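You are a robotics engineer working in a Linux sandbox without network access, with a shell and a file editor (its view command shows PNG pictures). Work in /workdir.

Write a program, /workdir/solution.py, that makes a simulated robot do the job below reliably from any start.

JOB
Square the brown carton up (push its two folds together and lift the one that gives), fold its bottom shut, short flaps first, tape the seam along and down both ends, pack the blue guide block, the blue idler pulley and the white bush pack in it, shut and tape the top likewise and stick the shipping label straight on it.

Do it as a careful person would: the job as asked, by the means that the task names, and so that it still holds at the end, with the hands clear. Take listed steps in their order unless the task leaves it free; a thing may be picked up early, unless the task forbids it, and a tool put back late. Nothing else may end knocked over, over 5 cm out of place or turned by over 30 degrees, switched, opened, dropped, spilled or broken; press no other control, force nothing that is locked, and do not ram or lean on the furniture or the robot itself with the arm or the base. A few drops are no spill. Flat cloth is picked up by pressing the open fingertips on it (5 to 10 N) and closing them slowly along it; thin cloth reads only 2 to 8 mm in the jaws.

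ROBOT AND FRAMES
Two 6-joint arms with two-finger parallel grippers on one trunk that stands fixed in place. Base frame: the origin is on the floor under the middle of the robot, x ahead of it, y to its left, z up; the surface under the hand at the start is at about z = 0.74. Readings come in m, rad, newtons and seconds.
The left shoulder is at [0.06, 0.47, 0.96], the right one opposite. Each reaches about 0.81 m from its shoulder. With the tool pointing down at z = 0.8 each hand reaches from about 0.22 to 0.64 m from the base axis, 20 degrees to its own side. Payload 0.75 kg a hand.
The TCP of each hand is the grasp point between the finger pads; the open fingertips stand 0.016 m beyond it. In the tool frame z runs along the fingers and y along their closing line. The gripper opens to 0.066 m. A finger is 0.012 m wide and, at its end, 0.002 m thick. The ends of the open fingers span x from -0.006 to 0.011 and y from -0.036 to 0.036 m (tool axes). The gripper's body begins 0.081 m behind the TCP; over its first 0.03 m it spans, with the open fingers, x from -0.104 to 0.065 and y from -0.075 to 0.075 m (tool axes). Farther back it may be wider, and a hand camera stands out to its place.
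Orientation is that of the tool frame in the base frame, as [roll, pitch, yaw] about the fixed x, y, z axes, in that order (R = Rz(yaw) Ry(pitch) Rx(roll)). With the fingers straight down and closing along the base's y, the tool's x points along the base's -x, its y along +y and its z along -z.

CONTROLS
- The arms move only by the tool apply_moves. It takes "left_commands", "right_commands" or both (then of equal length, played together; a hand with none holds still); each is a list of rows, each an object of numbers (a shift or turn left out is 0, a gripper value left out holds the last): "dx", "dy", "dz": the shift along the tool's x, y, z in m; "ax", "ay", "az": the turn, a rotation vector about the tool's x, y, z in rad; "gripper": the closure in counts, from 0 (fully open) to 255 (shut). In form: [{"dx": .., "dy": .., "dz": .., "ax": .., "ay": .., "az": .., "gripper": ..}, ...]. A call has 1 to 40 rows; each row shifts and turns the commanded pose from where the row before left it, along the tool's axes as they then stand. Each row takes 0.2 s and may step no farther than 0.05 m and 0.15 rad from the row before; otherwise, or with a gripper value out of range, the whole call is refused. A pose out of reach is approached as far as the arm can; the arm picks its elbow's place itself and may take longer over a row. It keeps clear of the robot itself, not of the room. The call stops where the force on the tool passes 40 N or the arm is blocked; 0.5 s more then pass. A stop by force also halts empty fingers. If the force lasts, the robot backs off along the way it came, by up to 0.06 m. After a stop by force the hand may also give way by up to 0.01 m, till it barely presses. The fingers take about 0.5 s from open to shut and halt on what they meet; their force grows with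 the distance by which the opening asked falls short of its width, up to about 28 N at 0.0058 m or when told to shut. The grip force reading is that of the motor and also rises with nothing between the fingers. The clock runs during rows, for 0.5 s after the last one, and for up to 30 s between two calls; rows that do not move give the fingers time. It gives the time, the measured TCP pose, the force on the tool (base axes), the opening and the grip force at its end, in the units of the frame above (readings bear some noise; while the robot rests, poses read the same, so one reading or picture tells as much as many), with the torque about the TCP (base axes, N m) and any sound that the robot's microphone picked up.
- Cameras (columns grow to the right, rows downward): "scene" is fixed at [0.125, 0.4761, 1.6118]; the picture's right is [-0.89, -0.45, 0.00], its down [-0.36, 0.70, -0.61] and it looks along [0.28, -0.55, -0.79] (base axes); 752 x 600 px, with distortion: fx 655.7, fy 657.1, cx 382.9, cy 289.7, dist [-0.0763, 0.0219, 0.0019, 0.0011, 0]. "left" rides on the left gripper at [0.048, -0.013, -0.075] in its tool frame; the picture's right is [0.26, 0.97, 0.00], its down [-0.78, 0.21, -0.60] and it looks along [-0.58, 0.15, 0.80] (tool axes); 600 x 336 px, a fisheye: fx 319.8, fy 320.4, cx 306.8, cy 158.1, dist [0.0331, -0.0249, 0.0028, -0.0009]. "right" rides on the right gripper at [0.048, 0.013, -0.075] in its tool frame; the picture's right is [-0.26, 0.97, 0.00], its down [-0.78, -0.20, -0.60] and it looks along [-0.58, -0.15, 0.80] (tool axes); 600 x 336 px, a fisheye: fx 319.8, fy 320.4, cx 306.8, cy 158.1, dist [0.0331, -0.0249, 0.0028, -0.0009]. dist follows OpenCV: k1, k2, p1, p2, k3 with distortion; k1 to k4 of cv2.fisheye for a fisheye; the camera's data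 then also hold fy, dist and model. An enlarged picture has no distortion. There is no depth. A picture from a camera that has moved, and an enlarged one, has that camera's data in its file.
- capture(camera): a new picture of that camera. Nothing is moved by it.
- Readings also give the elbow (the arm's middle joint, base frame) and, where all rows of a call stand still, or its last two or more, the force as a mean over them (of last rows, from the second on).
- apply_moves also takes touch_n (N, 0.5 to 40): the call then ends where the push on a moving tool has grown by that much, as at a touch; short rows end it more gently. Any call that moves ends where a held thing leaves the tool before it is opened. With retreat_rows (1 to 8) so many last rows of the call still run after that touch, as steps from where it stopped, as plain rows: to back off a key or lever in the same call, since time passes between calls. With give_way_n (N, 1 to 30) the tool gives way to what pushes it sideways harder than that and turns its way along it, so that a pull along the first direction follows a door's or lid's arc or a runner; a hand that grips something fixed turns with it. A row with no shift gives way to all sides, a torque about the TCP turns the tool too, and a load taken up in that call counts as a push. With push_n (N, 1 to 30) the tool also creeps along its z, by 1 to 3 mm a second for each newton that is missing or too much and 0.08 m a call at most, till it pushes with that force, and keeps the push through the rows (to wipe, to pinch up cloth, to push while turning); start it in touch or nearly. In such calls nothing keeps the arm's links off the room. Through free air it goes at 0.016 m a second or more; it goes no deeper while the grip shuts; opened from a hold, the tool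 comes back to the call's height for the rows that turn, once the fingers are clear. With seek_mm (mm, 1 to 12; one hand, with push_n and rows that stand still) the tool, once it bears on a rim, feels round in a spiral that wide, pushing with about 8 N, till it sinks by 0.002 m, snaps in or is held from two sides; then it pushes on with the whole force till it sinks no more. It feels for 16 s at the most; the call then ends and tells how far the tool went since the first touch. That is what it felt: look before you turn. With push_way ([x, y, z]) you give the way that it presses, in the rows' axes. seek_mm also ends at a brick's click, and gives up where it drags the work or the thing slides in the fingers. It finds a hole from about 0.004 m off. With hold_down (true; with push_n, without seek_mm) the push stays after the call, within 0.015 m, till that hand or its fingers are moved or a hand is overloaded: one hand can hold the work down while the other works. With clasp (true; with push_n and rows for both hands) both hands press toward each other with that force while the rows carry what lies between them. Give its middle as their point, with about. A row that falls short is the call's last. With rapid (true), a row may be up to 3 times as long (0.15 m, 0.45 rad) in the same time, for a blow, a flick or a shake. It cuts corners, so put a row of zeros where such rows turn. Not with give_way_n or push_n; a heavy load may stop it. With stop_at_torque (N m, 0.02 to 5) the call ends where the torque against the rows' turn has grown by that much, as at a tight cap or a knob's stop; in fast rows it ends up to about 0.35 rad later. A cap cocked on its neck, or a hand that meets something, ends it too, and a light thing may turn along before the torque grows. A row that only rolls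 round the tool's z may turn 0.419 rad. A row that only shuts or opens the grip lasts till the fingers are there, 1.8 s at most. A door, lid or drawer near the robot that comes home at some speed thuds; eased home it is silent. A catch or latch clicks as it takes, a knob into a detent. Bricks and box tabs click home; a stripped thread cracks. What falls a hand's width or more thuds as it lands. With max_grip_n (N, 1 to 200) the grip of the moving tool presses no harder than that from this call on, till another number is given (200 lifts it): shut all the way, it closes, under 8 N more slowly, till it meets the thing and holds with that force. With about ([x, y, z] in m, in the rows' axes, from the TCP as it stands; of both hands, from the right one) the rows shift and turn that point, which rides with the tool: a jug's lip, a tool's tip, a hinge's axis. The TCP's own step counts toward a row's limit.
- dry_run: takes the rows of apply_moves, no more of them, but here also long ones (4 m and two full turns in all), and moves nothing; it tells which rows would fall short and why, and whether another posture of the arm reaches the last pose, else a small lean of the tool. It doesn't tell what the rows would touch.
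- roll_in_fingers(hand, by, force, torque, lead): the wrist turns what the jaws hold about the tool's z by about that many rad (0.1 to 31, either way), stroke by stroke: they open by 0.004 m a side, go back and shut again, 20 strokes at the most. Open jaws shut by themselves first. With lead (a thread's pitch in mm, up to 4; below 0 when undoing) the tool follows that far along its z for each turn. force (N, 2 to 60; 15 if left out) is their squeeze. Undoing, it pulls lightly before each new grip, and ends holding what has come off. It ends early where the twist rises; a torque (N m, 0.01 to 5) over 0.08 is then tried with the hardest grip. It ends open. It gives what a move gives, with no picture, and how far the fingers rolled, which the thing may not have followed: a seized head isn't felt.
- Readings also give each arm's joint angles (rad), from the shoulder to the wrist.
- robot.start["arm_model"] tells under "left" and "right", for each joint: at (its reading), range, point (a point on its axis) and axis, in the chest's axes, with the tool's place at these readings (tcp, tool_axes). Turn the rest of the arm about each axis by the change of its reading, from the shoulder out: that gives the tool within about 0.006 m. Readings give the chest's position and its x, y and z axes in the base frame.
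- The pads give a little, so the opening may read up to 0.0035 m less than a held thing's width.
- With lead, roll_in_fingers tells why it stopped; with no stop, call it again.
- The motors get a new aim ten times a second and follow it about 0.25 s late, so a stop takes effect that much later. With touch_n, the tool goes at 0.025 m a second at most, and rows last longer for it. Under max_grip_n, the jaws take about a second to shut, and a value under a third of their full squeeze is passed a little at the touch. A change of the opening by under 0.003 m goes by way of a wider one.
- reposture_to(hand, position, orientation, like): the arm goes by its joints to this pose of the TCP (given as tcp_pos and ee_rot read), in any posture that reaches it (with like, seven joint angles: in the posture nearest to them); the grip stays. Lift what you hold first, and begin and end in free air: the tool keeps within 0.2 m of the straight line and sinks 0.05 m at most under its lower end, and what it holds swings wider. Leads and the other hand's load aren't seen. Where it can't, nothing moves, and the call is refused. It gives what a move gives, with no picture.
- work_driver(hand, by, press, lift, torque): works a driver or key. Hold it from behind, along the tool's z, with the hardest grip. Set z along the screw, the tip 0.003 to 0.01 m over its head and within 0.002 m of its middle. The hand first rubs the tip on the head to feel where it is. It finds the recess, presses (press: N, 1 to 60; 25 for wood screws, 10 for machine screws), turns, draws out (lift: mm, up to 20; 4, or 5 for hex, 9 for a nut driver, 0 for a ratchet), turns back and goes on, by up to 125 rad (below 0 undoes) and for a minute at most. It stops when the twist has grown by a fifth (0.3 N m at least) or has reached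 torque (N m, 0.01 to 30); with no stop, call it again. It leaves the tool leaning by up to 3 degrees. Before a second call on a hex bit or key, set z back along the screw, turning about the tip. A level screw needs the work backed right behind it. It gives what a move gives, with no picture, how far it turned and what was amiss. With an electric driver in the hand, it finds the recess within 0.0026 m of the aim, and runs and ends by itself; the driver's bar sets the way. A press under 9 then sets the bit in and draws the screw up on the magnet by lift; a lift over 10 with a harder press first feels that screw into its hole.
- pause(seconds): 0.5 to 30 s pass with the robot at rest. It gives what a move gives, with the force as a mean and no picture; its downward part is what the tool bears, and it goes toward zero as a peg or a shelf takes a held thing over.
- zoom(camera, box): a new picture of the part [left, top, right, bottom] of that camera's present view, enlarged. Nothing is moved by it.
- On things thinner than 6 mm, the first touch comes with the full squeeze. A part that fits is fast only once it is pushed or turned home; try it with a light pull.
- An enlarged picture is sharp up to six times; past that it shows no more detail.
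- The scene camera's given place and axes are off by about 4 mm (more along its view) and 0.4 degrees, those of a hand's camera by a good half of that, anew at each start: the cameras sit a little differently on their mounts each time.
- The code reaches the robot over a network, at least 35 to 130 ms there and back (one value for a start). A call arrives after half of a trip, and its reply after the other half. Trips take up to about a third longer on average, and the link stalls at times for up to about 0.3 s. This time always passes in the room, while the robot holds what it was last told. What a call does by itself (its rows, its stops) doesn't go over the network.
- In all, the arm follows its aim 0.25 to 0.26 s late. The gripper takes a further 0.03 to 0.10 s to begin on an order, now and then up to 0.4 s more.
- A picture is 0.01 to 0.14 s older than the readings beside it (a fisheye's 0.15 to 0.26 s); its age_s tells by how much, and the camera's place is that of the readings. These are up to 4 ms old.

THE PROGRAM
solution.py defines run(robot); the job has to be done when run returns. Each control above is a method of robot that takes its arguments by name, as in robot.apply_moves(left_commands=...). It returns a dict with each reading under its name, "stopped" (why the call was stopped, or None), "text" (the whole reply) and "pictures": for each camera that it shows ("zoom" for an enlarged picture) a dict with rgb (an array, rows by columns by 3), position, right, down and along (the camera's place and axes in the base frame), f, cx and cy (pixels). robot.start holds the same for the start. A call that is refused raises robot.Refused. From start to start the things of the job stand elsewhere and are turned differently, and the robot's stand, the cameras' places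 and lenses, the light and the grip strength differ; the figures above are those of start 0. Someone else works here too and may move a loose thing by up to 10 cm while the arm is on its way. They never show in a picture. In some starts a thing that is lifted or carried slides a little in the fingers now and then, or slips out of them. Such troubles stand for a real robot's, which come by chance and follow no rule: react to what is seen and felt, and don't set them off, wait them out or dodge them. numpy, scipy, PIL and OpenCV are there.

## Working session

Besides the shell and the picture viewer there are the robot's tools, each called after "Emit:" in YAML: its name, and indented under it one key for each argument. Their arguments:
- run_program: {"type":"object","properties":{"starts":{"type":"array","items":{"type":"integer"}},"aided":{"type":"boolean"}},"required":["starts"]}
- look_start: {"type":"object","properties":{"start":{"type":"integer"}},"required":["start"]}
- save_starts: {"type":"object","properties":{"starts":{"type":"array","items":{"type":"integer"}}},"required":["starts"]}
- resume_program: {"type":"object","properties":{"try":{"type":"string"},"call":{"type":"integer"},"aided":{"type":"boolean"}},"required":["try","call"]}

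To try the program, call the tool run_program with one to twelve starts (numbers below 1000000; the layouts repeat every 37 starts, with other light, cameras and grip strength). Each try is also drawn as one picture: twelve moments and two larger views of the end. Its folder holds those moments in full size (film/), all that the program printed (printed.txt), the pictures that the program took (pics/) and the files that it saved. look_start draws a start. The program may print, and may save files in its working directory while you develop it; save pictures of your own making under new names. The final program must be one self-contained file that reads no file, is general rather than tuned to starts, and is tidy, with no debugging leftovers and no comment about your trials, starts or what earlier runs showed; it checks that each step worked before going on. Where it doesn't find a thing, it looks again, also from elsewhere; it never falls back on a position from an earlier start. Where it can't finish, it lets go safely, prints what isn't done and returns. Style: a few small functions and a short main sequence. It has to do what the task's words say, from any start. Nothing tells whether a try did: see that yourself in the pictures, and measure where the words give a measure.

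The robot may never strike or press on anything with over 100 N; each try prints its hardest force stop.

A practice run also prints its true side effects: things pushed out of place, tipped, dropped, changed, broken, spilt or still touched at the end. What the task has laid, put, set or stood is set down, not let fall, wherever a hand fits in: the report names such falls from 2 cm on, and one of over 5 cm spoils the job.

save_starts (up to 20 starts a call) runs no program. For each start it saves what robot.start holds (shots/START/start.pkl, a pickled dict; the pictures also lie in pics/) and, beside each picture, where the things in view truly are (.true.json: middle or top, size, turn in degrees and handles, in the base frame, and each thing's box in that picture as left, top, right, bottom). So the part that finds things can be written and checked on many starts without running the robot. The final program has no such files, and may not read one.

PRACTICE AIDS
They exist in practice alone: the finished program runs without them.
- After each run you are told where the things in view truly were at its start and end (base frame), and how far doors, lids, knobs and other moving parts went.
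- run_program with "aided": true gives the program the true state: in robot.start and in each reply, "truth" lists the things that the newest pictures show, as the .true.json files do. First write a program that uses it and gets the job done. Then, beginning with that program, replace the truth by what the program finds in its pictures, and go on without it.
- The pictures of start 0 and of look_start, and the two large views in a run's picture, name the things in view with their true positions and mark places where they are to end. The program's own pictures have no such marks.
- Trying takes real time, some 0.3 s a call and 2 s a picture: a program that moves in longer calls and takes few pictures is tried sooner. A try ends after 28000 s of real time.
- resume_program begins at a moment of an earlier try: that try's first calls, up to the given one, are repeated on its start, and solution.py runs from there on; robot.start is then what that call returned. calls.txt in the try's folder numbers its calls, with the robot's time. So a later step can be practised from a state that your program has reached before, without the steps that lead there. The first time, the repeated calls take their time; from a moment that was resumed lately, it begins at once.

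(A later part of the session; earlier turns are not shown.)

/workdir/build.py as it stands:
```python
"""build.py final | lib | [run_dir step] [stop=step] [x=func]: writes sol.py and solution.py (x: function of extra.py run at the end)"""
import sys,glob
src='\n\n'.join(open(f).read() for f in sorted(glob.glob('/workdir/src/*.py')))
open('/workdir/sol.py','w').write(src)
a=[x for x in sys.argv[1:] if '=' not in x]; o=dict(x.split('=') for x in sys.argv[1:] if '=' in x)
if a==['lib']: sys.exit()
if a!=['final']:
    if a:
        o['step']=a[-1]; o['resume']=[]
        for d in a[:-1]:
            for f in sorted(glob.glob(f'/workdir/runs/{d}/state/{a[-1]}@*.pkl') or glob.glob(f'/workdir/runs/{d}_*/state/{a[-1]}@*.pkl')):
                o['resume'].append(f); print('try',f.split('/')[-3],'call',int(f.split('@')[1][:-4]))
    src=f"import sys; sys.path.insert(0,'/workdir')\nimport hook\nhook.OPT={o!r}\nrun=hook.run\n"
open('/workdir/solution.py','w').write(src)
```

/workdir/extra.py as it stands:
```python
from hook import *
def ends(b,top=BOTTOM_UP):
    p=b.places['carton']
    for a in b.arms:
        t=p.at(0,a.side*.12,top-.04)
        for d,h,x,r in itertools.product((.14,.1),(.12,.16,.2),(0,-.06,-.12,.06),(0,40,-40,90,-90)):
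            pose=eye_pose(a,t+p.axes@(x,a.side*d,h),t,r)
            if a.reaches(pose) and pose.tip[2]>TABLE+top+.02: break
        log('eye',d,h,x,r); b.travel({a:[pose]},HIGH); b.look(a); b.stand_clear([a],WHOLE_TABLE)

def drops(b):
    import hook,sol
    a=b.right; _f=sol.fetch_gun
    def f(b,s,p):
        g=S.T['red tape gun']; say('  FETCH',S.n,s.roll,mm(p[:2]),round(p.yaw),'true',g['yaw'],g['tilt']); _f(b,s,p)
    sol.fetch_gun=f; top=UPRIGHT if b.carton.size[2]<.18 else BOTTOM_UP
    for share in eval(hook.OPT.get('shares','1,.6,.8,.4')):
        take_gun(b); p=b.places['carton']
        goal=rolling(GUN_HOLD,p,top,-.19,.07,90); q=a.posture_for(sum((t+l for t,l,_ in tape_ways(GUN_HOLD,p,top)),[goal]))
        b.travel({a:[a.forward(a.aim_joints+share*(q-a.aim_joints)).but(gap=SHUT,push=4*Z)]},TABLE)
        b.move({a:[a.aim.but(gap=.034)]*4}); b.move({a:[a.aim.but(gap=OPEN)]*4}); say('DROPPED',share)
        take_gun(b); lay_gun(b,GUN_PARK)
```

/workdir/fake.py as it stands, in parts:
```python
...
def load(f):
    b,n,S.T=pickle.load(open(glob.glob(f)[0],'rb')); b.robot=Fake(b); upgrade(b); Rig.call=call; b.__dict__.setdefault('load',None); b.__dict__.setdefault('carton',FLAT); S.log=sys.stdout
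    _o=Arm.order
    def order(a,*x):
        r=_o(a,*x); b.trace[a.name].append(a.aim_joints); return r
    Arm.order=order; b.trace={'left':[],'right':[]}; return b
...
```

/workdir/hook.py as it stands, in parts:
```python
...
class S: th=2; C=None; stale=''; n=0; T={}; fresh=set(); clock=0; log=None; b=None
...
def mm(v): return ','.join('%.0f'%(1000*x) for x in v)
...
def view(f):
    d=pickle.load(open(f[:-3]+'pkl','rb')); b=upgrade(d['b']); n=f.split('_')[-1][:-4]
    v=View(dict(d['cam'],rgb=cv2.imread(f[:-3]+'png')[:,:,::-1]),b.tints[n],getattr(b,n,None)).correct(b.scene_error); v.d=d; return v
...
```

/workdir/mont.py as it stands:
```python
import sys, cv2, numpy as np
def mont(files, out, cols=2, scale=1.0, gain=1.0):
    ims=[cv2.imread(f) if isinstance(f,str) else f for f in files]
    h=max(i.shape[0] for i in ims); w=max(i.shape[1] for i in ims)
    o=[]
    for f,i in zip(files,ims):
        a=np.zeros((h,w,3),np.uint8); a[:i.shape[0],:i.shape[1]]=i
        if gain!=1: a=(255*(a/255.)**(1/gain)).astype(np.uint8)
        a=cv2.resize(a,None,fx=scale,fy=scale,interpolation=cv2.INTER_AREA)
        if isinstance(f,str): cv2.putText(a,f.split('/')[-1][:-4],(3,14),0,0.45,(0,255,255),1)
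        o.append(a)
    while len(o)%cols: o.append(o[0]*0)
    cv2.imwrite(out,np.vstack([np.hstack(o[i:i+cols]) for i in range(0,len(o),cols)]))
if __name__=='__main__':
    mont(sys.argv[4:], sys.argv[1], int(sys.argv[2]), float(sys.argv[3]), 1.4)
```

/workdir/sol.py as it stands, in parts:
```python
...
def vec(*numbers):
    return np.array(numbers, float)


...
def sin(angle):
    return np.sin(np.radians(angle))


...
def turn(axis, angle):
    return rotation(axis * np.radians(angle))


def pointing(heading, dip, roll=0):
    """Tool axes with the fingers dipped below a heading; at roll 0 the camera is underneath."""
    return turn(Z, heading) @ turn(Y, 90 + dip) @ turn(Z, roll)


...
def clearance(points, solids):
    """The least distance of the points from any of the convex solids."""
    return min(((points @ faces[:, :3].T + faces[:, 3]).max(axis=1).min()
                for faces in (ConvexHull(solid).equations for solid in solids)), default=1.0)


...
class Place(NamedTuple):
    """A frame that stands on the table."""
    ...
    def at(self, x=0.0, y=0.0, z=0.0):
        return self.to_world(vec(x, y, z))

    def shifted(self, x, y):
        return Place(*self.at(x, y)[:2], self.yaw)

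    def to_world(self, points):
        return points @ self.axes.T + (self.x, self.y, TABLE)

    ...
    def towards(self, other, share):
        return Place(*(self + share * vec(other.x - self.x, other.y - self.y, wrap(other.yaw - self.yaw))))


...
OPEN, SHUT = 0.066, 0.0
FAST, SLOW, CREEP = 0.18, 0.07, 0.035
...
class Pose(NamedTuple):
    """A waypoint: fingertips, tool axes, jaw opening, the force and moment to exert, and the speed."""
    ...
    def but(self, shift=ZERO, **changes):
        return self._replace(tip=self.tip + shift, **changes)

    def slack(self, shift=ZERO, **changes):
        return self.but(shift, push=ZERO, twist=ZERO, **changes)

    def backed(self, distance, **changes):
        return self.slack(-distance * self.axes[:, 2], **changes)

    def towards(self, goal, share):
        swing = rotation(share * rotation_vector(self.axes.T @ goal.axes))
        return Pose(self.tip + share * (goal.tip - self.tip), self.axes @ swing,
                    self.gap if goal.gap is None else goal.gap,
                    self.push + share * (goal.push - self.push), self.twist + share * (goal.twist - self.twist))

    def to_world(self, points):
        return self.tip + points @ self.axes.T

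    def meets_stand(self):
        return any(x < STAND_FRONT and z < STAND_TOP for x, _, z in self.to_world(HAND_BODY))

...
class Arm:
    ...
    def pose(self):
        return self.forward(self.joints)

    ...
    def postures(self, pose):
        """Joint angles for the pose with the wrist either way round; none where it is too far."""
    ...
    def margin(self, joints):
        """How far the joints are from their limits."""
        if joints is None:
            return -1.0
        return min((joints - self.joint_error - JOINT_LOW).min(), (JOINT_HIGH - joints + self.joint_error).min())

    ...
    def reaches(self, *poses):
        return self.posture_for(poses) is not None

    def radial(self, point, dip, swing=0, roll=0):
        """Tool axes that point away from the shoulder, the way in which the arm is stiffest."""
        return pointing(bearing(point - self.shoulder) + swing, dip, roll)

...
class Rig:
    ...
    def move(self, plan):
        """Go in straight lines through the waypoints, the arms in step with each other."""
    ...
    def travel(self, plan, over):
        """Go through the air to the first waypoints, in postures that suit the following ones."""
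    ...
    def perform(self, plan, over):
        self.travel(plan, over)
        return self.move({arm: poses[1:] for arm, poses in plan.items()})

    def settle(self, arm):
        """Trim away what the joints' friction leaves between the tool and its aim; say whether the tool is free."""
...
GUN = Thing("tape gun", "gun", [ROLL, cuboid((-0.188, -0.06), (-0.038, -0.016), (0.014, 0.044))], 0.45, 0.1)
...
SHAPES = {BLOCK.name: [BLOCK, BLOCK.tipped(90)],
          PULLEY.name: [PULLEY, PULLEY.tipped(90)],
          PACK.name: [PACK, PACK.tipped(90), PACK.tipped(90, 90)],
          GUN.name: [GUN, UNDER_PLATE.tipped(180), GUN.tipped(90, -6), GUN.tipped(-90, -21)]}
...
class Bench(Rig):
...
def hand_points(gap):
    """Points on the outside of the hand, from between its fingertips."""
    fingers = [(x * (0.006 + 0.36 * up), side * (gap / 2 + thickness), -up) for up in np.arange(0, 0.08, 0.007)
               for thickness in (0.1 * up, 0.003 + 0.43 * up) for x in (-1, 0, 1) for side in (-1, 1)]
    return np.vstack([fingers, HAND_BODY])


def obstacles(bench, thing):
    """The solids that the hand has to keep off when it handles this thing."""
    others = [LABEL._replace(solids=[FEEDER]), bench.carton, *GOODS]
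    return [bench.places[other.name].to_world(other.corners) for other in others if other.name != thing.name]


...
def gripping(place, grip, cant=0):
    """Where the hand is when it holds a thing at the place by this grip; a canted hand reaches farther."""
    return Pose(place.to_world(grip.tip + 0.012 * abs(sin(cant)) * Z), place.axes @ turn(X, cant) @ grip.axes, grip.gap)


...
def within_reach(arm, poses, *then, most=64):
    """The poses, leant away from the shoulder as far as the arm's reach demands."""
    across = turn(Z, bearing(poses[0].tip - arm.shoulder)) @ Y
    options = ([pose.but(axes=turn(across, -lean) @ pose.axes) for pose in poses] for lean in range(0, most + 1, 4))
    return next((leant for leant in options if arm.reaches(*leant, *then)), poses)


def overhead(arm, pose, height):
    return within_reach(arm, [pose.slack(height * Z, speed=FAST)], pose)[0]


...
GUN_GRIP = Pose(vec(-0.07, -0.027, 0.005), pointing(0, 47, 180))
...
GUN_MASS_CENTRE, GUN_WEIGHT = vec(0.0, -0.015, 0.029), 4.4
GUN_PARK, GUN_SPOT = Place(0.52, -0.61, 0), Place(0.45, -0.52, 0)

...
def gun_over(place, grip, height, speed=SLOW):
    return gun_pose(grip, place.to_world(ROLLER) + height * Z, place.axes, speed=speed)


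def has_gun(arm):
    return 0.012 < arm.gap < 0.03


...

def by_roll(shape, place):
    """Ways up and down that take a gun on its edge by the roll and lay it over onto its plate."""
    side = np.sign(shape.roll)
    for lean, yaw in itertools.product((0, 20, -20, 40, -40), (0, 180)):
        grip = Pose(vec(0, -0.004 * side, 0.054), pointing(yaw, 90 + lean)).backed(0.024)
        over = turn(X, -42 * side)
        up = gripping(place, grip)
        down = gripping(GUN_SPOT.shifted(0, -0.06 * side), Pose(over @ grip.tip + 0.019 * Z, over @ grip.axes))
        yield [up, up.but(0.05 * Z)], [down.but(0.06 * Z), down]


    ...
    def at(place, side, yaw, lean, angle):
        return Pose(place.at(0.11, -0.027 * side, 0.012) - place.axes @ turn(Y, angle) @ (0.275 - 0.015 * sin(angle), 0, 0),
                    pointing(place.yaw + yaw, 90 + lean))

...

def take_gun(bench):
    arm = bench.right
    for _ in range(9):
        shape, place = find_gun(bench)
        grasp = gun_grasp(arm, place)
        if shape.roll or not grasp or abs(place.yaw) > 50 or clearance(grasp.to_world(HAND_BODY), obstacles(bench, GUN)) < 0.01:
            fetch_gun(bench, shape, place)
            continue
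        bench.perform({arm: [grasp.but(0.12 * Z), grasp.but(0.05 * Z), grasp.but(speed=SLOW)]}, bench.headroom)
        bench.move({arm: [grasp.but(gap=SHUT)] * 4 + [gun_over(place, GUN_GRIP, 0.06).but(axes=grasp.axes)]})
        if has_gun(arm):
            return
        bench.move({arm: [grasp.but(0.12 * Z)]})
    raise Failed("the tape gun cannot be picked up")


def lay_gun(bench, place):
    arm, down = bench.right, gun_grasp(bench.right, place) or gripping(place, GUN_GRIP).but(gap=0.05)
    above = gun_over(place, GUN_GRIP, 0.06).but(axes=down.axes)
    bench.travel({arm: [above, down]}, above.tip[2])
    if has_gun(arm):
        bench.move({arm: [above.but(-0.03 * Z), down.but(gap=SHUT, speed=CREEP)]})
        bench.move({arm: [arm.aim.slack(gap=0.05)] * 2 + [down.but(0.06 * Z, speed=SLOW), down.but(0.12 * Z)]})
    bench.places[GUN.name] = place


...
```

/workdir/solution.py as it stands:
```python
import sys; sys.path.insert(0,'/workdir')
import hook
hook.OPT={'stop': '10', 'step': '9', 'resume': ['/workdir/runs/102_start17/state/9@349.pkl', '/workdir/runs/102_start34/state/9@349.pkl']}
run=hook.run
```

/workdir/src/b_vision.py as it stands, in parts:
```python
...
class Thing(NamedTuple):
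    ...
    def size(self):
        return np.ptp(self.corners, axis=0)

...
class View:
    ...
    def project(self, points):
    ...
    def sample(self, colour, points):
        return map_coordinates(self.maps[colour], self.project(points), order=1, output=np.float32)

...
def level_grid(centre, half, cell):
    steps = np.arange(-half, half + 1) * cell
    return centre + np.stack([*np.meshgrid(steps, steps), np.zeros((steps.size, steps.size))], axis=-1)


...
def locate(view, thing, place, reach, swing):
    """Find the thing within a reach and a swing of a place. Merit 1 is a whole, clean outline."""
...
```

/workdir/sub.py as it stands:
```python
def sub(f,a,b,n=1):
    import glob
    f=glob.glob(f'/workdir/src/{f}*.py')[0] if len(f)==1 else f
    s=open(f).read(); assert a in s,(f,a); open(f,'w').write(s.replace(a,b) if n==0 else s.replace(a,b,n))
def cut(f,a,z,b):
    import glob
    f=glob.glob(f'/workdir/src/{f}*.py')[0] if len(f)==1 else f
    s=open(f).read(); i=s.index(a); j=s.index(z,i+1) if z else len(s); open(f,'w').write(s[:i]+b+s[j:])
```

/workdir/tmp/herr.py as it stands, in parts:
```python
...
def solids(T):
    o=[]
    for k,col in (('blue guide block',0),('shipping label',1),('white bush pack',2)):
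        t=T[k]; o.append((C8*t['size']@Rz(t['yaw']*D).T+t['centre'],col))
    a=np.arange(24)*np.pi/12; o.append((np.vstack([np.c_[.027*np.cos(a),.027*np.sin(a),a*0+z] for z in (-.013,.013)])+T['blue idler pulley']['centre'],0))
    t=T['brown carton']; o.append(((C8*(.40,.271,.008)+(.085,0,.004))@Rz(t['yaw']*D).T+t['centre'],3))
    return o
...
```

```bash
cd /workdir && cat > tmp/edit.py <<'EOF'
import sys; sys.path.insert(0,'/workdir')
from sub import *
sub('e','Place(0.45, -0.52, 0)','Place(0.54, -0.49, 0)')
cut('e','def by_roll','def take_gun','''def gripped(grasp, lift):
    """Waypoints that come down on the gun, grip it and lift it a little."""
    shut = grasp.but(gap=SHUT)
    return [grasp.backed(0.06, gap=OPEN), grasp.but(gap=OPEN), shut, shut, shut, shut.but(lift * Z)]


def laying_over(arm, shape, place):
    """Ways to take a gun on its edge by the roll and to lay it over onto its plate."""
    side = np.sign(shape.roll)
    for lean, yaw, most in itertools.product((0, 20, -20, 40, -40), (0, 180), (0, 30)):
        grip = Pose(vec(0, -0.004 * side, 0.054), pointing(yaw, 90 + lean)).backed(0.024)
        over = turn(X, -42 * side)
        down = gripping(GUN_SPOT.shifted(0, -0.06 * side), Pose(over @ grip.tip + 0.019 * Z, over @ grip.axes))
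        yield within_reach(arm, gripped(gripping(place, grip), 0.05), most=most), [down.but(0.06 * Z), down]


def hanging(arm, shape, place):
    """Ways to hang an upturned gun by the end of its handle and to lay it down again, nose first."""
    for lean, yaw in itertools.product((0, 20, -20, 40, -40), (0, 180)):
        down = [gripping(GUN_SPOT, Pose(vec(0.14, -0.027, 0.012) - turn(Y, angle) @ (0.275 - 0.015 * sin(angle), 0, 0),
                                        pointing(0, 55, yaw + shape.roll))) for angle in range(75, -1, -15)]
        swung_back = down[0].but(0.06 * Z, axes=turn(Y, 45) @ down[0].axes)
        grasp = gripping(place, Pose(vec(-0.165, 0.027, 0.012), pointing(0, 90 + lean, yaw)))
        yield gripped(grasp, 0.08), [swung_back, down[0].but(0.06 * Z), *down]


def swinging(arm, shape, place):
    """Ways to take a gun that lies flat by its handle and to slide it round on the table."""
    for along, yaw in itertools.product((-0.09, -0.13), (0, 180)):
        grip = Pose(vec(along, -0.027, 0.008), pointing(yaw, 90))
        way = [gripping(place.towards(GUN_SPOT, share), grip) for share in np.linspace(0, 1, 7)]
        yield [gripped(way[0], 0.008) + [pose.but(0.008 * Z) for pose in way] + way[-1:]]


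def dragging(arm, shape, place):
    """The way to draw a gun nearer with the fingertips pressed on its roll."""
    start, end = (Pose(spot.at(z=shape.size[2] + 0.003), arm.radial(place.at(), 90), 0.03, -12 * Z)
                  for spot in (place, GUN_SPOT.shifted(-0.05, 0)))
    return [within_reach(arm, [start.backed(0.06), start.slack(0.01 * Z), start, end], most=36)]


def fetch_gun(bench, shape, place):
    """Bring a gun that lies awkwardly to where it can be gripped for use."""
    def merit(ways):
        room = clearance(ways[0][1].to_world(hand_points(OPEN)), obstacles(bench, GUN))
        return all(arm.reaches(*way) for way in ways), min(room, 0.005)

    arm, method = bench.right, {0: swinging, 90: laying_over, 180: hanging}[abs(shape.roll)]
    ways = max([*method(arm, shape, place), dragging(arm, shape, place)], key=merit)
    first, *others = ([pose.but(speed=SLOW) for pose in way] for way in ways)
    bench.travel({arm: [overhead(arm, first[0], 0.08), *first]}, bench.headroom)
    bench.move({arm: first[:1]})
    bench.settle(arm)
    bench.move({arm: first[1:]})
    for way in others:
        if arm.gap > 0.012:
            bench.perform({arm: way}, way[0].tip[2])
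    away = arm.aim.backed(0.06, gap=OPEN)
    bench.move({arm: [arm.aim.slack(gap=OPEN)] * 2 + [away, overhead(arm, away, 0.08)]})
    bench.places[GUN.name] = GUN_SPOT


''')
sub('e','''    above = gun_over(place, GUN_GRIP, 0.06).but(axes=down.axes)
    bench.travel({arm: [above, down]}, above.tip[2])
    if has_gun(arm):
        bench.move({arm: [above.but(-0.03 * Z), down.but(gap=SHUT, speed=CREEP)]})
''','''    above = gun_over(place, GUN_GRIP, 0.12).but(axes=down.axes)
    bench.travel({arm: [above, down]}, above.tip[2])
    if has_gun(arm):
        bench.move({arm: [above.but(-0.09 * Z), down.but(gap=SHUT, speed=CREEP)]})
''')
EOF
python3 tmp/edit.py && python3 build.py lib && cat fake.py && cat offline.py | head -70
```

```text
"""offline kinematic run of a step: fake.py state.pkl 'code using b' """
import sys,pickle,glob
from hook import *
class Fake:
    def __init__(s,b): s.b=b; s.t=0
def call(b,control,**k):
    for a in b.arms:
        a.read_joints=a.aim_joints-a.joint_error; a.gap=a.sent_gap
    if control=='apply_moves': b.robot.t+=.2*len(next(iter(k.values())))+.6
    return {'stopped':None}
def load(f):
    b,n,S.T=pickle.load(open(glob.glob(f)[0],'rb')); b.robot=Fake(b); upgrade(b); Rig.call=call; b.__dict__.setdefault('load',None); b.__dict__.setdefault('carton',FLAT); S.log=sys.stdout
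    _o=Arm.order
    def order(a,*x):
        r=_o(a,*x); b.trace[a.name].append(a.aim_joints); return r
    Arm.order=order; b.trace={'left':[],'right':[]}; return b
def report(b):
    for a in b.arms:
        q=np.array(b.trace[a.name]); b.trace[a.name]=[]
        if len(q): print(a.name,'margin %.2f'%min(map(a.margin,q)),'min|q5| %.2f'%abs(q[:,4]).min(),q.min(0).round(2),q.max(0).round(2),'t',round(b.robot.t))
"""kinematic run of all steps over layouts: offline.py [first step] [layouts...]"""
from fake import *
import sol,json,multiprocessing,collections
def one(n):
    b=load('runs/081_start0/state/2@*'); S.log=sys.stdout if 'V' in os.environ else open(os.devnull,'w'); T={}; out=collections.Counter(); rng=np.random.default_rng(n)
    for f in glob.glob(f'shots/{n}/pics/*.true.json'):
        d=json.load(open(f)); T.update({t['name']:t for t in (d if isinstance(d,list) else d['things'])})
    b.places[GUN.name]=Place(rng.uniform(.42,.58),rng.uniform(-.6,-.38),rng.uniform(-15,35)); b.places.update(tplaces(T)); b.gun_home=b.places[GUN.name]; b.table_front=.3; b.table_left=.42
    b.scene_eye=np.array(pickle.load(open(f'shots/{n}/start.pkl','rb'))['pictures']['scene']['position'])
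    HP=np.vstack([hand_points(OPEN)[::7],HAND_BODY])
    def body(a,q):
        bones,ax=a.skeleton(q); P=np.vstack([np.linspace(bones[1],bones[2],10),np.linspace(bones[2],bones[3],8)[:4]])
        return np.vstack([P,bones[3]+HP@ax.T]),np.r_[[.04]*14,[.005]*len(HP)]
    _send=Rig.send
    def send(s,steps):
        d=1
        for i in range(len(next(iter(steps.values())))):
            (A,ra),(B,rb)=[body(a,steps[a][i][0]+a.joint_error if a in steps else a.sent_joints+a.joint_error) for a in s.arms]
            d=min(d,(norm(A[:,None]-B)-ra[:,None]-rb).min())
        if d<.02: out[f'near {round(d*200)*5}mm '+who()]+=1
        return _send(s,steps)
    Rig.send=send
    jit=lambda p:Place(*(p+rng.uniform(-1,1,3)*(.012,.012,3)))
    Bench.look=lambda s,arm=None:type("V",(),{"blank":lambda *a:0})()
    sol.locate=lambda v,t,p,r,s:(jit(min((STATION,packing_place(b)),key=lambda q:norm(q.at()-p.at()))) if t.name=='carton' else p,1)
    sol.find_flat=lambda b,r:b.places['carton']; sol.find_tube=lambda b:(b.places["carton"],90); sol.holds=lambda b:b.load is not None; sol.has_gun=lambda a:a.gap==0 and a.aim.twist.any(); sol.shows_tape=lambda *a:True
    sol.seen_hold=lambda *a:GUN_HOLD
    if os.path.exists('tmp/offl_extra.py'): exec(open('tmp/offl_extra.py').read(),dict(globals(),**locals()))
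    _s=sol.slide_flat
    def sl(b,s,g):
        q=b.left.aim_joints; _s(b,s,g)
        if q is b.left.aim_joints: out['right only']+=1
        b.places['carton']=jit(g)
    sol.slide_flat=sl
    _b=sol.bend_beyond_square
    def bb(b,p): _b(b,p); b.places['carton']=jit(Place(p.x,p.y-.05,p.yaw))
    sol.bend_beyond_square=bb
    _m=Rig.move
    def mv(s,plan):
        for a in s.arms: s.trace[a.name]=[a.aim_joints]
        r=_m(s,plan)
        for a in plan:
            q=np.array(s.trace[a.name])
            if abs(q[:,4]).min()<.1: out[a.name[0]+' straight '+who()]+=1
            if min(map(a.margin,q))<.02: out[a.name[0]+' limit '+who()]+=1
            if any(a.forward(x).meets_stand() for x in q): out[a.name[0]+' stand '+who()]+=1
        return r
    Rig.move=mv
    for i in range(FIRST,int(os.environ.get('TO',len(STEPS)))):
        try: STEPS[i][1](b)
        except Failed as e: out[f'FAIL {i} '+'<'.join(f.name for f in traceback.extract_tb(e.__traceback__)[1:-2])+' '+str(e).split('[')[0]]+=1
    return n,out,b.robot.t
FIRST=int(sys.argv[1]) if sys.argv[1:] else 2
if __name__=='__main__':
    R=collections.defaultdict(list)
    with multiprocessing.Pool(4,maxtasksperchild=1) as P:
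        for n,o,t in P.map(one,list(map(int,sys.argv[2:])) or range(37),1):
            for k in o: R[k].append(n)
    for k in R: print(k,*R[k])
    print('done')
```

```bash
cd /workdir && cat > tmp/mc_gun.py <<'EOF'
import sys; sys.path.insert(0,'/workdir')
from fake import *
import sol,collections,multiprocessing
def one(n):
    b=load('runs/096_start16/state/6@*'); S.log=open(os.devnull,'w'); rng=np.random.default_rng(n); a=b.right
    shape=SHAPES[GUN.name][n%4]; p=Place(rng.uniform(.42,.76),rng.uniform(-.62,-.36),rng.uniform(-30,200))
    m={0: swinging, 90: laying_over, 180: hanging}[abs(shape.roll)]
    ok=[[a.reaches(*w) for w in ways] for ways in m(a,shape,p)]
    kind='own' if any(map(all,ok)) else 'drag' if a.reaches(*dragging(a,shape,p)[0]) else 'none'
    try: fetch_gun(b,shape,p); r=''
    except Failed as e: r=str(e)[:30]+str([f.lineno for f in traceback.extract_tb(e.__traceback__)][1])
    return shape.roll,kind,r,p
if __name__=='__main__':
    R=collections.defaultdict(list)
    with multiprocessing.Pool(4,maxtasksperchild=1) as P:
        for roll,kind,r,p in P.map(one,range(200),1): R[roll,kind,r].append(p)
    for k in sorted(R): print(k,len(R[k]),*([f'{mm(p[:2])}/{p.yaw:.0f}' for p in R[k][:7]] if k[1:]!=('own','') else []))
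EOF
time python3 tmp/mc_gun.py
```

```text
(-90, 'own', '') 42
(-90, 'own', 'the right hand cannot reach [ 1162') 8 633,-387/148 656,-408/49 656,-453/-0 642,-609/-25 672,-424/77 641,-496/86 659,-463/95
(0, 'drag', '') 16 710,-390/146 481,-516/176 668,-440/187 629,-471/89 667,-616/196 585,-399/125 694,-364/127
(0, 'none', 'the right hand cannot work at 1154') 1 741,-487/195
(0, 'own', '') 33
(90, 'drag', '') 1 749,-489/95
(90, 'own', '') 47
(90, 'own', 'the right hand cannot reach [ 1162') 2 627,-426/150 629,-574/112
(180, 'drag', '') 46 594,-373/3 694,-410/89 716,-545/109 714,-398/157 707,-578/98 686,-462/133 475,-620/20
(180, 'none', '') 1 744,-420/-1
(180, 'none', 'the right hand cannot reach [ 1162') 1 752,-487/53
(180, 'none', 'the right hand cannot work at 1154') 2 755,-479/76 741,-527/151
real	0m50.297s
user	1m29.753s
sys	0m1.885s
```

```bash
cd /workdir && sed -n '1150,1163p' sol.py; cat > tmp/t.py <<'EOF'
import sys; sys.path.insert(0,'/workdir')
from fake import *
b=load('runs/096_start16/state/6@*'); a=b.right
shape=SHAPES[GUN.name][1]
for ways in list(hanging(a,shape,Place(.5,-.5,20)))[:2]:
    print([a.reaches(*w) for w in ways])
    for p in ways[1]: print('   ',mm(p.tip),'STAND' if p.meets_stand() else '',*['%.2f %s'%(a.margin(q),q.round(1)) for q in a.postures(p)])
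EOF
python3 tmp/t.py
```

```text
    arm, method = bench.right, {0: swinging, 90: laying_over, 180: hanging}[abs(shape.roll)]
    ways = max([*method(arm, shape, place), dragging(arm, shape, place)], key=merit)
    first, *others = ([pose.but(speed=SLOW) for pose in way] for way in ways)
    bench.travel({arm: [overhead(arm, first[0], 0.08), *first]}, bench.headroom)
    bench.move({arm: first[:1]})
    bench.settle(arm)
    bench.move({arm: first[1:]})
    for way in others:
        if arm.gap > 0.012:
            bench.perform({arm: way}, way[0].tip[2])
    away = arm.aim.backed(0.06, gap=OPEN)
    bench.move({arm: [arm.aim.slack(gap=OPEN)] * 2 + [away, overhead(arm, away, 0.08)]})
    bench.places[GUN.name] = GUN_SPOT
[True, False]
    613,-517,1064 
    613,-517,1064  -0.03 [-0.1  0.2  1.3  0.1  1.   3. ] -0.02 [-0.1  0.2  1.3 -3.1 -1.  -0.1]
    613,-517,1004  -0.01 [-0.1  0.3  1.5  0.1  0.8  3. ] -0.00 [-0.1  0.3  1.5 -3.1 -0.8 -0.2]
    549,-517,979  0.04 [-0.1  0.1  1.8  0.1  0.6  2.9] 0.03 [-0.1  0.1  1.8 -3.  -0.6 -0.2]
    493,-517,939  0.13 [-0.2 -0.   2.1  0.2  0.5  2.8] 0.10 [-0.2 -0.   2.1 -2.9 -0.5 -0.3]
    448,-517,886  0.37 [-0.2 -0.   2.4  0.4  0.3  2.6] 0.31 [-0.2 -0.   2.4 -2.7 -0.3 -0.5]
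    418,-517,822  0.59 [-0.2  0.1  2.5  2.   0.1  1. ] 0.59 [-0.2  0.1  2.5 -1.1 -0.1 -2.2]
    405,-517,752  0.23 [-0.2  0.4  2.6  2.8  0.4  0.1] 0.11 [-0.2  0.4  2.6 -0.3 -0.4 -3. ]
[True, False]
    613,-517,1064 
    613,-517,1064  0.85 [-0.1  0.2  1.3  0.1  1.  -0.1] -0.03 [-0.1  0.2  1.3 -3.1 -1.   3. ]
    613,-517,1004  0.96 [-0.1  0.3  1.5  0.1  0.8 -0.2] -0.01 [-0.1  0.3  1.5 -3.1 -0.8  3. ]
    549,-517,979  1.14 [-0.1  0.1  1.8  0.1  0.6 -0.2] 0.03 [-0.1  0.1  1.8 -3.  -0.6  2.9]
    493,-517,939  0.99 [-0.2 -0.   2.1  0.2  0.5 -0.3] 0.10 [-0.2 -0.   2.1 -2.9 -0.5  2.8]
    448,-517,886  0.75 [-0.2 -0.   2.4  0.4  0.3 -0.5] 0.31 [-0.2 -0.   2.4 -2.7 -0.3  2.6]
    418,-517,822  0.59 [-0.2  0.1  2.5  2.   0.1 -2.2] 0.59 [-0.2  0.1  2.5 -1.1 -0.1  1. ]
    405,-517,752  0.11 [-0.2  0.4  2.6  2.8  0.4 -3. ] 0.54 [-0.2  0.4  2.6 -0.3 -0.4  0.1]
```

```bash
cd /workdir && cat > tmp/edit.py <<'EOF'
import sys; sys.path.insert(0,'/workdir')
from sub import *
cut('e','def hanging','def dragging','''def hanging(arm, shape, place):
    """Ways to hang an upturned gun by the end of its handle and to lay it down again, nose first."""
    for lean, yaw, turned in itertools.product((0, 20, -20, 40, -40), (0, 180), (15, -25)):
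        grasp = gripping(place, Pose(vec(-0.165, 0.027, 0.012), pointing(0, 90 + lean, yaw)))
        arc = [Pose(vec(0.1, -0.027, 0.012) - turn(Y, angle) @ X * (0.275 - 0.015 * sin(angle)),
                    pointing(0, 80 - 25 * sin(angle), yaw + shape.roll)) for angle in range(75, -1, -15)]
        swing = [arc[0].but(vec(-0.1, 0, 0.06), axes=turn(Y, 45) @ arc[0].axes), arc[0].but(0.06 * Z)]
        yield gripped(grasp, 0.08), [gripping(GUN_SPOT._replace(yaw=turned), pose) for pose in swing + arc]


def swinging(arm, shape, place):
    """Ways to take a gun that lies flat by its handle and to slide it round on the table."""
    for share, along, yaw in itertools.product((1, 0.6), (-0.09, -0.13), (0, 180)):
        grip = Pose(vec(along, -0.027, 0.008), pointing(yaw, 90))
        way = [gripping(place.towards(GUN_SPOT, part), grip) for part in np.linspace(0, share, 7)]
        yield [gripped(way[0], 0.008) + [pose.but(0.008 * Z) for pose in way] + way[-1:]]


''')
sub('e','''    for way in others:
        if arm.gap > 0.012:
            bench.perform({arm: way}, way[0].tip[2])
''','''    if others and arm.gap > 0.012:
        bench.perform({arm: others[0]}, others[0][0].tip[2])
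    elif others:
        bench.move({arm: first[1:2]})
''')
sub('e','most=36','most=44')
EOF
python3 tmp/edit.py && python3 build.py lib && python3 tmp/mc_gun.py
```

```text
(-90, 'own', '') 50
(0, 'drag', '') 14 710,-390/146 668,-440/187 629,-471/89 667,-616/196 585,-399/125 694,-364/127 669,-386/142
(0, 'none', 'the right hand cannot work at 1154') 1 741,-487/195
(0, 'own', '') 35
(90, 'drag', '') 1 749,-489/95
(90, 'own', '') 49
(180, 'drag', '') 11 694,-410/89 716,-545/109 714,-398/157 707,-578/98 686,-462/133 653,-498/163 718,-579/109
(180, 'none', 'the right hand cannot work at 1154') 2 755,-479/76 741,-527/151
(180, 'own', '') 37
```

```bash
cd /workdir && cat > tmp/edit.py <<'EOF'
import sys; sys.path.insert(0,'/workdir')
from sub import *
cut('e','def dragging','def fetch_gun','''def dragging(arm, shape, place):
    """Ways to draw a gun nearer with the fingertips pressed on its roll."""
    start = Pose(place.at(z=shape.size[2] + 0.003), arm.radial(place.at(), 90), 0.03, -12 * Z)
    for share in 1.2, 0.6:
        end = start.but(share * (GUN_SPOT.at() - place.at()))
        yield [within_reach(arm, [start.slack(0.06 * Z), start.slack(0.01 * Z), start, end], most=44)]


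''')
sub('e','dragging(arm, shape, place)], key','*dragging(arm, shape, place)], key')
EOF
python3 tmp/edit.py && python3 build.py lib && python3 tmp/mc_gun.py; python3 build.py 096_start16 6 stop=6 x=drops shares=1,.6,.8,.4,.9,.7,.5,.3
```

```text
try 096_start16 call 195multiprocessing.pool.RemoteTraceback: 
"""
Traceback (most recent call last):
  File "/workdir/tmp/mc_gun.py", line 9, in one
    kind='own' if any(map(all,ok)) else 'drag' if a.reaches(*dragging(a,shape,p)[0]) else 'none'
                                                             ~~~~~~~~~~~~~~~~~~~^^^
TypeError: 'generator' object is not subscriptable
"""

The above exception was the direct cause of the following exception:

Traceback (most recent call last):
  File "/workdir/tmp/mc_gun.py", line 16, in <module>
    for roll,kind,r,p in P.map(one,range(200),1): R[roll,kind,r].append(p)
                         ~~~~~^^^^^^^^^^^^^^^^^^
TypeError: 'generator' object is not subscriptable
```

Emit:
resume_program:
  try: "096_start16"
  call: 195
  aided: true

```text
start 16: the program ran to its end; ended at 1019 s after 224 calls; force stops 0; side effects: none; picture: runs/105_start16/film.png
truly, at the start (base frame, m): brown carton middle [0.47, -0.065, 0.742], turned -90.0 degrees; blue guide block middle [0.395, 0.125, 0.754], turned -87.0 degrees; brown carton inside top [0.425, -0.065, 0.828], turned -90.0 degrees; blue idler pulley middle [0.314, 0.251, 0.753], turned 6.0 degrees; white bush pack middle [0.502, 0.228, 0.755], turned -177.0 degrees; shipping label middle [0.585, 0.17, 0.815], turned -90.0 degrees; label feeder middle [0.611, 0.17, 0.777], turned -90.0 degrees; brown carton left bottom flap middle [0.38, -0.03, 0.749], turned to 0.0 degrees (shut 90.0, open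 0.0); brown carton front bottom flap middle [0.376, -0.065, 0.742], turned to 0.0 degrees (shut 90.0, open 0.0); brown carton back bottom flap middle [0.376, -0.235, 0.752], turned to 0.0 degrees (shut 90.0, open 0.0); brown carton left wall middle [0.47, -0.03, 0.749], turned to 2.0 degrees (shut 90.0, open 0.0); brown carton right bottom flap middle [0.38, -0.27, 0.745], turned to -0.0 degrees (shut 90.0, open 0.0); brown carton back wall middle [0.47, -0.235, 0.752], turned to 178.0 degrees (shut 90.0, open 0.0); brown carton right wall middle [0.47, -0.27, 0.745], turned to 2.0 degrees (shut 90.0, open 0.0); brown carton left top flap middle [0.56, -0.03, 0.749], turned to 0.0 degrees (shut 90.0, open 0.0); brown carton front top flap middle [0.564, -0.065, 0.742], turned to 0.0 degrees (shut 90.0, open 0.0)
truly, at the end (base frame, m): brown carton middle [0.301, -0.189, 0.876], turned -50.0 degrees; blue guide block middle [0.397, 0.342, 0.754], turned -90.0 degrees; brown carton inside top [0.367, -0.133, 0.921], turned -50.0 degrees; blue idler pulley middle [0.314, 0.251, 0.753], turned 6.0 degrees; white bush pack middle [0.502, 0.228, 0.755], turned -177.0 degrees; shipping label middle [0.585, 0.17, 0.815], turned -90.0 degrees; brown carton front bottom flap middle [0.327, -0.167, 0.954], turned to 51.7 degrees (shut 90.0, open 0.0); brown carton right bottom flap middle [0.421, -0.195, 0.919], turned to 96.0 degrees (shut 90.0, open 0.0); brown carton right wall middle [0.448, -0.229, 0.876], turned to 87.7 degrees (shut 90.0, open 0.0); brown carton right top flap middle [0.447, -0.228, 0.787], turned to 1.1 degrees (shut 90.0, open 0.0); brown carton left wall middle [0.291, -0.043, 0.876], turned to 87.7 degrees (shut 90.0, open 0.0); red tape gun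 middle [0.602, -0.513, 0.767], turned 161.0 degrees; brown carton back bottom flap middle [0.412, -0.104, 0.954], turned to 51.8 degrees (shut 90.0, open 0.0); brown carton front top flap middle [0.301, -0.189, 0.783], turned to 0.5 degrees (shut 90.0, open 0.0); brown carton left bottom flap middle [0.317, -0.077, 0.922], turned to 91.6 degrees (shut 90.0, open 0.0); brown carton left top flap middle [0.291, -0.043, 0.787], turned to 0.0 degrees (shut 90.0, open 0.0)
truly, parts that move: brown carton left bottom flap turns from 90 (shut) to 0 (open) degrees: 0 at the start, 0 to 91.6 on the way, 91.6 at the end; brown carton front bottom flap turns from 90 (shut) to 0 (open) degrees: 0 at the start, 0 to 51.9 on the way, 51.7 at the end; brown carton back bottom flap turns from 90 (shut) to 0 (open) degrees: 0 at the start, 0 to 51.9 on the way, 51.8 at the end; brown carton left wall turns from 90 (shut) to 0 (open) degrees: 2 at the start, 2 to 87.8 on the way, 87.7 at the end; brown carton right bottom flap turns from 90 (shut) to 0 (open) degrees: -0 at the start, -0 to 96.2 on the way, 96 at the end; brown carton back wall turns from 90 (shut) to 0 (open) degrees: 178 at the start, 92.2 to 178 on the way, 92.3 at the end; brown carton right wall turns from 90 (shut) to 0 (open) degrees: 2 at the start, 2 to 87.8 on the way, 87.7 at the end; brown carton left top flap turns from 90 (shut) to 0 (open) degrees: 0 at the start, 0 to 0 on the way, 0 at the end
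DROPPED 1
  FETCH 214 0 685,-308 126 true 127.0 0
  FETCH 230 0 521,-511 138 true 138.0 0
DROPPED 0.6
  FETCH 267 -90 564,-396 80 true 79.0 90
DROPPED 0.8
  FETCH 305 -90 610,-503 132 true 132.0 90
DROPPED 0.4
  FETCH 349 -90 626,-535 88 true 90.0 90
DROPPED 0.9
FAILED step 6 call 419 1019s: the tape gun is not to be seen C 369,-136,876 y40 up-90 p-0 w88 bb51 fb51 lb91 rb96 rt1
```

```bash
cd /workdir && sed -n '/DROPPED 0.9/,$p' runs/105_start16/log.txt | cut -c1-170 | head -40; python3 - <<'EOF'
import pickle,glob,sys
sys.path.insert(0,'/workdir')
from hook import *
f=sorted(glob.glob('runs/105_start16/my/*.pkl'))[-1]
print(pickle.load(open(f,'rb'))['T']['red tape gun'])
EOF
ls runs/105_start16/my/*.png | tail -16
```

```text
DROPPED 0.9
[380] 946s look_closely<close_by | r 437,-566,982 e -1,2,1 f 0,-0,1 o66 || C 370,-136,876 y40 up-90 p-0 w88 fb51 rb96 rt1
[382] pic right look_closely<close_by
[383] 950s stand_clear<views_of | r 326,-517,1054 e 0,0,4 f 3,-1,3 o66 || C 370,-136,876 y40 up-90 p-0 w88 bb51 fb51 rb96 rt1
[385] pic scene views_of<find
[385] 952s fold_up<views_of || C 370,-136,876 y40 up-90 p-0 w88 bb51 fb51 rb96 rt1
[386] 959s look_closely<views_of | r 495,-579,1054 e 1,1,-0 f -3,3,-1 o66 || C 370,-136,876 y40 up-90 p0 w88 rb96
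[388] pic right look_closely<views_of
[388] 960s fold_up<views_of || C 370,-136,876 y40 up-90 p0 w88 rb96
[389] 962s look_closely<views_of | r 549,-508,1027 e -2,1,-1 f -4,1,-1 o66 || C 370,-136,876 y40 up-90 p-0 w88 bb51 fb51 rb96 rt1
[391] pic right look_closely<views_of
[391] 964s fold_up<views_of || C 370,-136,876 y40 up-90 p-0 w88 bb51 fb51 rb96 rt1
[392] 967s look_closely<views_of | r 277,-502,1024 e -0,2,3 f 3,-1,-1 o66 || C 370,-136,876 y40 up-90 p-0 w88 bb51 fb51 rb96 rt1
[394] pic right look_closely<views_of
[394] 968s fold_up<views_of || C 370,-136,876 y40 up-90 p-0 w88 bb51 fb51 rb96 rt1
[395] 973s look_closely<views_of | r 566,-303,1022 e -2,2,-3 f -5,0,-1 o66 || C 369,-136,876 y40 up-90 p-0 w88 bb51 bt1 fb51 lb91 rb96 rt1
[397] pic right look_closely<views_of
[397] 974s fold_up<views_of || C 369,-136,876 y40 up-90 p-0 w88 bb51 bt1 fb51 lb91 rb96 rt1
[398] 978s look_closely<views_of | r 258,-328,1020 e 0,1,-1 f 3,0,0 o66 || C 369,-136,876 y40 up-90 p-0 w88 bb51 fb51 lb91 rb96 rt1
[400] pic right look_closely<views_of
[400] 979s fold_up<views_of || C 369,-136,876 y40 up-90 p-0 w88 bb51 bt1 fb51 lb91 rb96 rt1
[401] 984s look_closely<views_of | r 562,-86,1017 e 1,1,-8 f -7,-3,-1 o66 || C 369,-136,876 y40 up-90 p-0 w88 bb51 bt1 fb51 lb91 rb96 rt1
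[403] pic right look_closely<views_of
[403] 985s fold_up<views_of || C 370,-136,876 y40 up-90 p-0 w88 bb51 bt1 fb51 lb91 rb96 rt1
[404] 990s look_closely<views_of | r 268,-125,1020 e 4,1,-1 f 5,3,0 o66 || C 369,-136,876 y40 up-90 p-0 w88 bb51 bt1 fb51 lb91 rb96 rt1
[406] pic right look_closely<views_of
[407] 995s fold_up<views_of | r 328,-469,1051 e -2,1,1 f 4,-0,3 o66 || C 369,-136,876 y40 up-90 p-0 w88 bb51 fb51 lb91 rb96 rt1
[408] 1000s look_closely<views_of | l 563,87,1020 e 2,0,-5 f -7,3,-2 o66 || C 370,-136,876 y40 up-90 p-0 w88 bb51 bt1 fb51 lb91 rb96 rt1
[410] pic left look_closely<views_of
[410] 1001s fold_up<views_of || C 370,-136,876 y40 up-90 p-0 w88 bb51 bt1 fb51 lb91 rb96 rt1
[411] 1005s look_closely<views_of | l 262,126,1020 e -2,-0,-1 f 4,-4,1 o66 || C 370,-136,876 y40 up-90 p-0 w88 bb51 bt1 fb51 lb91 rb96 rt1
[413] pic left look_closely<views_of
[413] 1007s fold_up<views_of || C 370,-136,876 y40 up-90 p-0 w88 bb51 bt1 fb51 lb91 rb96 rt1
[414] 1012s look_closely<views_of | l 565,277,1022 e -2,1,-3 f -3,-0,-0 o66 || C 369,-136,876 y40 up-90 p-0 w88 bb51 fb51 lb91 rb96 rt1
[416] pic left look_closely<views_of
[416] 1013s fold_up<views_of || C 369,-136,876 y40 up-90 p-0 w88 bb51 fb51 lb91 rb96 rt1
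[417] 1018s look_closely<views_of | l 255,305,1022 e -3,1,1 f 2,-2,-1 o66 || C 369,-136,876 y40 up-90 p-0 w88 bb51 fb51 lb91 rb96 rt1
[419] pic left look_closely<views_of
FAILED step 6 call 419 1019s: the tape gun is not to be seen C 369,-136,876 y40 up-90 p-0 w88 bb51 fb51 lb91 rb96 rt1
Traceback (most recent call last):
{'name': 'red tape gun', 'centre': [0.602, -0.513, 0.767], 'size': [0.307, 0.125, 0.058], 'yaw': 161.0, 'tilt': 176, 'foot_top_z': [0.727, 0.808], 'handles': [[0.685, -0.559, 0.761]]}
runs/105_start16/my/349_right.png
runs/105_start16/my/359_right.png
runs/105_start16/my/373_right.png
runs/105_start16/my/382_right.png
runs/105_start16/my/385_scene.png
runs/105_start16/my/388_right.png
runs/105_start16/my/391_right.png
runs/105_start16/my/394_right.png
runs/105_start16/my/397_right.png
runs/105_start16/my/400_right.png
runs/105_start16/my/403_right.png
runs/105_start16/my/406_right.png
runs/105_start16/my/410_left.png
runs/105_start16/my/413_left.png
runs/105_start16/my/416_left.png
runs/105_start16/my/419_left.png
```

```bash
cd /workdir && cat tmp/ov.py; d=runs/105_start16/my; python3 mont.py tmp/a.png 2 1.2 $d/382_right.png $d/388_right.png $d/391_right.png $d/397_right.png
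```

```text
"""ov.py pkl... : overlay the carton model at the place found next"""
import sys; sys.path.insert(0,'/workdir')
from hook import *
S.log=sys.stdout
def draw(im,v,thing,p,col,k,o):
    for s in thing.solids:
        r,c=v.project(p.to_world(s)); cv2.polylines(im,[cv2.convexHull(((np.c_[c,r]-o+.5)*k).astype('i4'))],True,col,1)
if __name__=='__main__':
  ims=[]
  for f in sys.argv[2:]:
    v=view(f); b=v.d['b']; th=eval(sys.argv[1]); p,m=locate(v,th,b.places[th.name],.15,30)
    r,c=v.project(b.places[th.name].at(z=.13)); o=np.clip(vec(c,r)-168,0,(264,0) if v.arm else (416,264)).astype(int); cr=lambda a:cv2.resize(a[o[1]:o[1]+336,o[0]:o[0]+336],(504,504))
    im=cr(v.picture['rgb'][:,:,::-1]); draw(im,v,th,p,(0,0,255),1.5,o)
    ims.append(np.hstack([im,cr(np.dstack([(v.maps[th.colour].clip(-1,1)*127+127).astype('u1')]*3))])); print(p,m)
  cv2.imwrite('tmp/a.png',np.vstack(ims))
```

View /workdir/tmp/a.png

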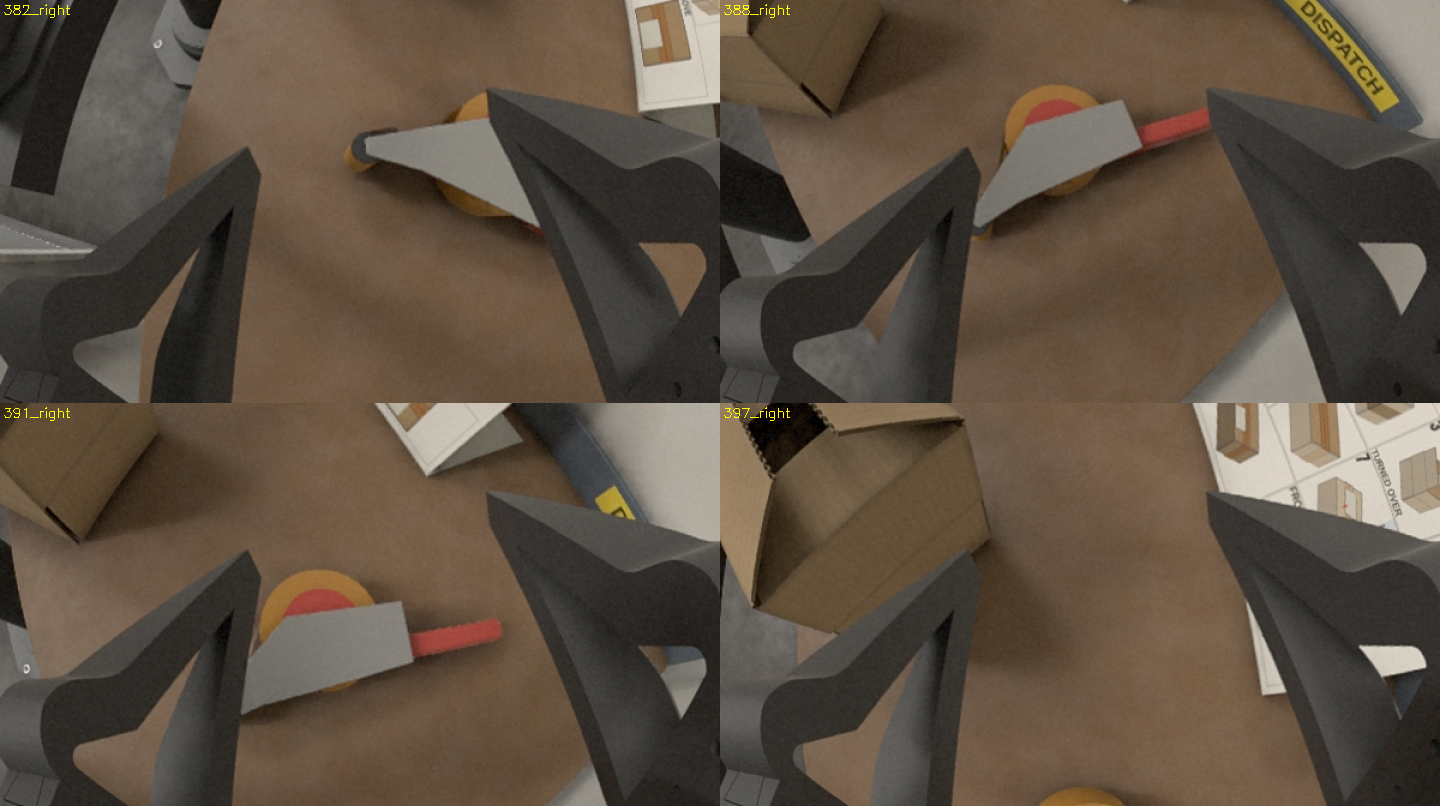

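```bash
cd /workdir && cat > tmp/t.py <<'EOF'
import sys; sys.path.insert(0,'/workdir'); sys.path.insert(0,'/workdir/tmp')
from ov import *
ims=[]
for f in ('385_scene','388_right','391_right'):
    v=view(f'runs/105_start16/my/{f}.pkl'); b=v.d['b']
    for s in SHAPES[GUN.name]:
        p,m=locate(v,s,b.places[GUN.name],.7,180); print(f,s.roll,mm(p[:2]),round(p.yaw),round(m,2))
    s=SHAPES[GUN.name][1]; p,m=locate(v,s,Place(.575,-.495,161),.04,20); print('  near',mm(p[:2]),round(p.yaw),round(m,2))
    g=level_grid(ZERO,200,.001)[::-1]+.053*Z; r,c=v.project(p.to_world(g)); im=cv2.remap(v.picture['rgb'][:,:,::-1],c.astype('f4'),r.astype('f4'),1)
    for k in range(0,401,50): im[k,::4]=255; im[::4,k]=255
    mp=np.dstack([(v.sample('gun',p.to_world(g))*80+80).astype('u1')]*3)
    ims.append(np.vstack([im,mp]))
cv2.imwrite('tmp/a.png',np.hstack(ims))
print(s.solids[0][:,2].min(),s.solids[0][:,2].max(),s.solids[1].min(0),s.solids[1].max(0))
EOF
python3 tmp/t.py
```

```text
385_scene 0 569,-493 140 0.09
385_scene 180 416,17 81 -0.0
385_scene 90 671,-549 -15 -0.21
385_scene -90 459,9 78 -0.0
  near 573,-493 160 0.43
388_right 0 569,-494 140 0.16
388_right 180 467,-385 164 -0.0
388_right 90 567,-501 153 0.21
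388_right -90 649,-556 -54 -0.26
  near 571,-489 160 0.54
391_right 0 571,-495 140 0.16
391_right 180 372,-171 110 -0.0
391_right 90 580,-497 148 0.2
391_right -90 582,-487 148 0.17
  near 571,-493 161 0.74
0.0 0.048 [-0.188  0.016  0.009] [-0.083  0.038  0.039]
```

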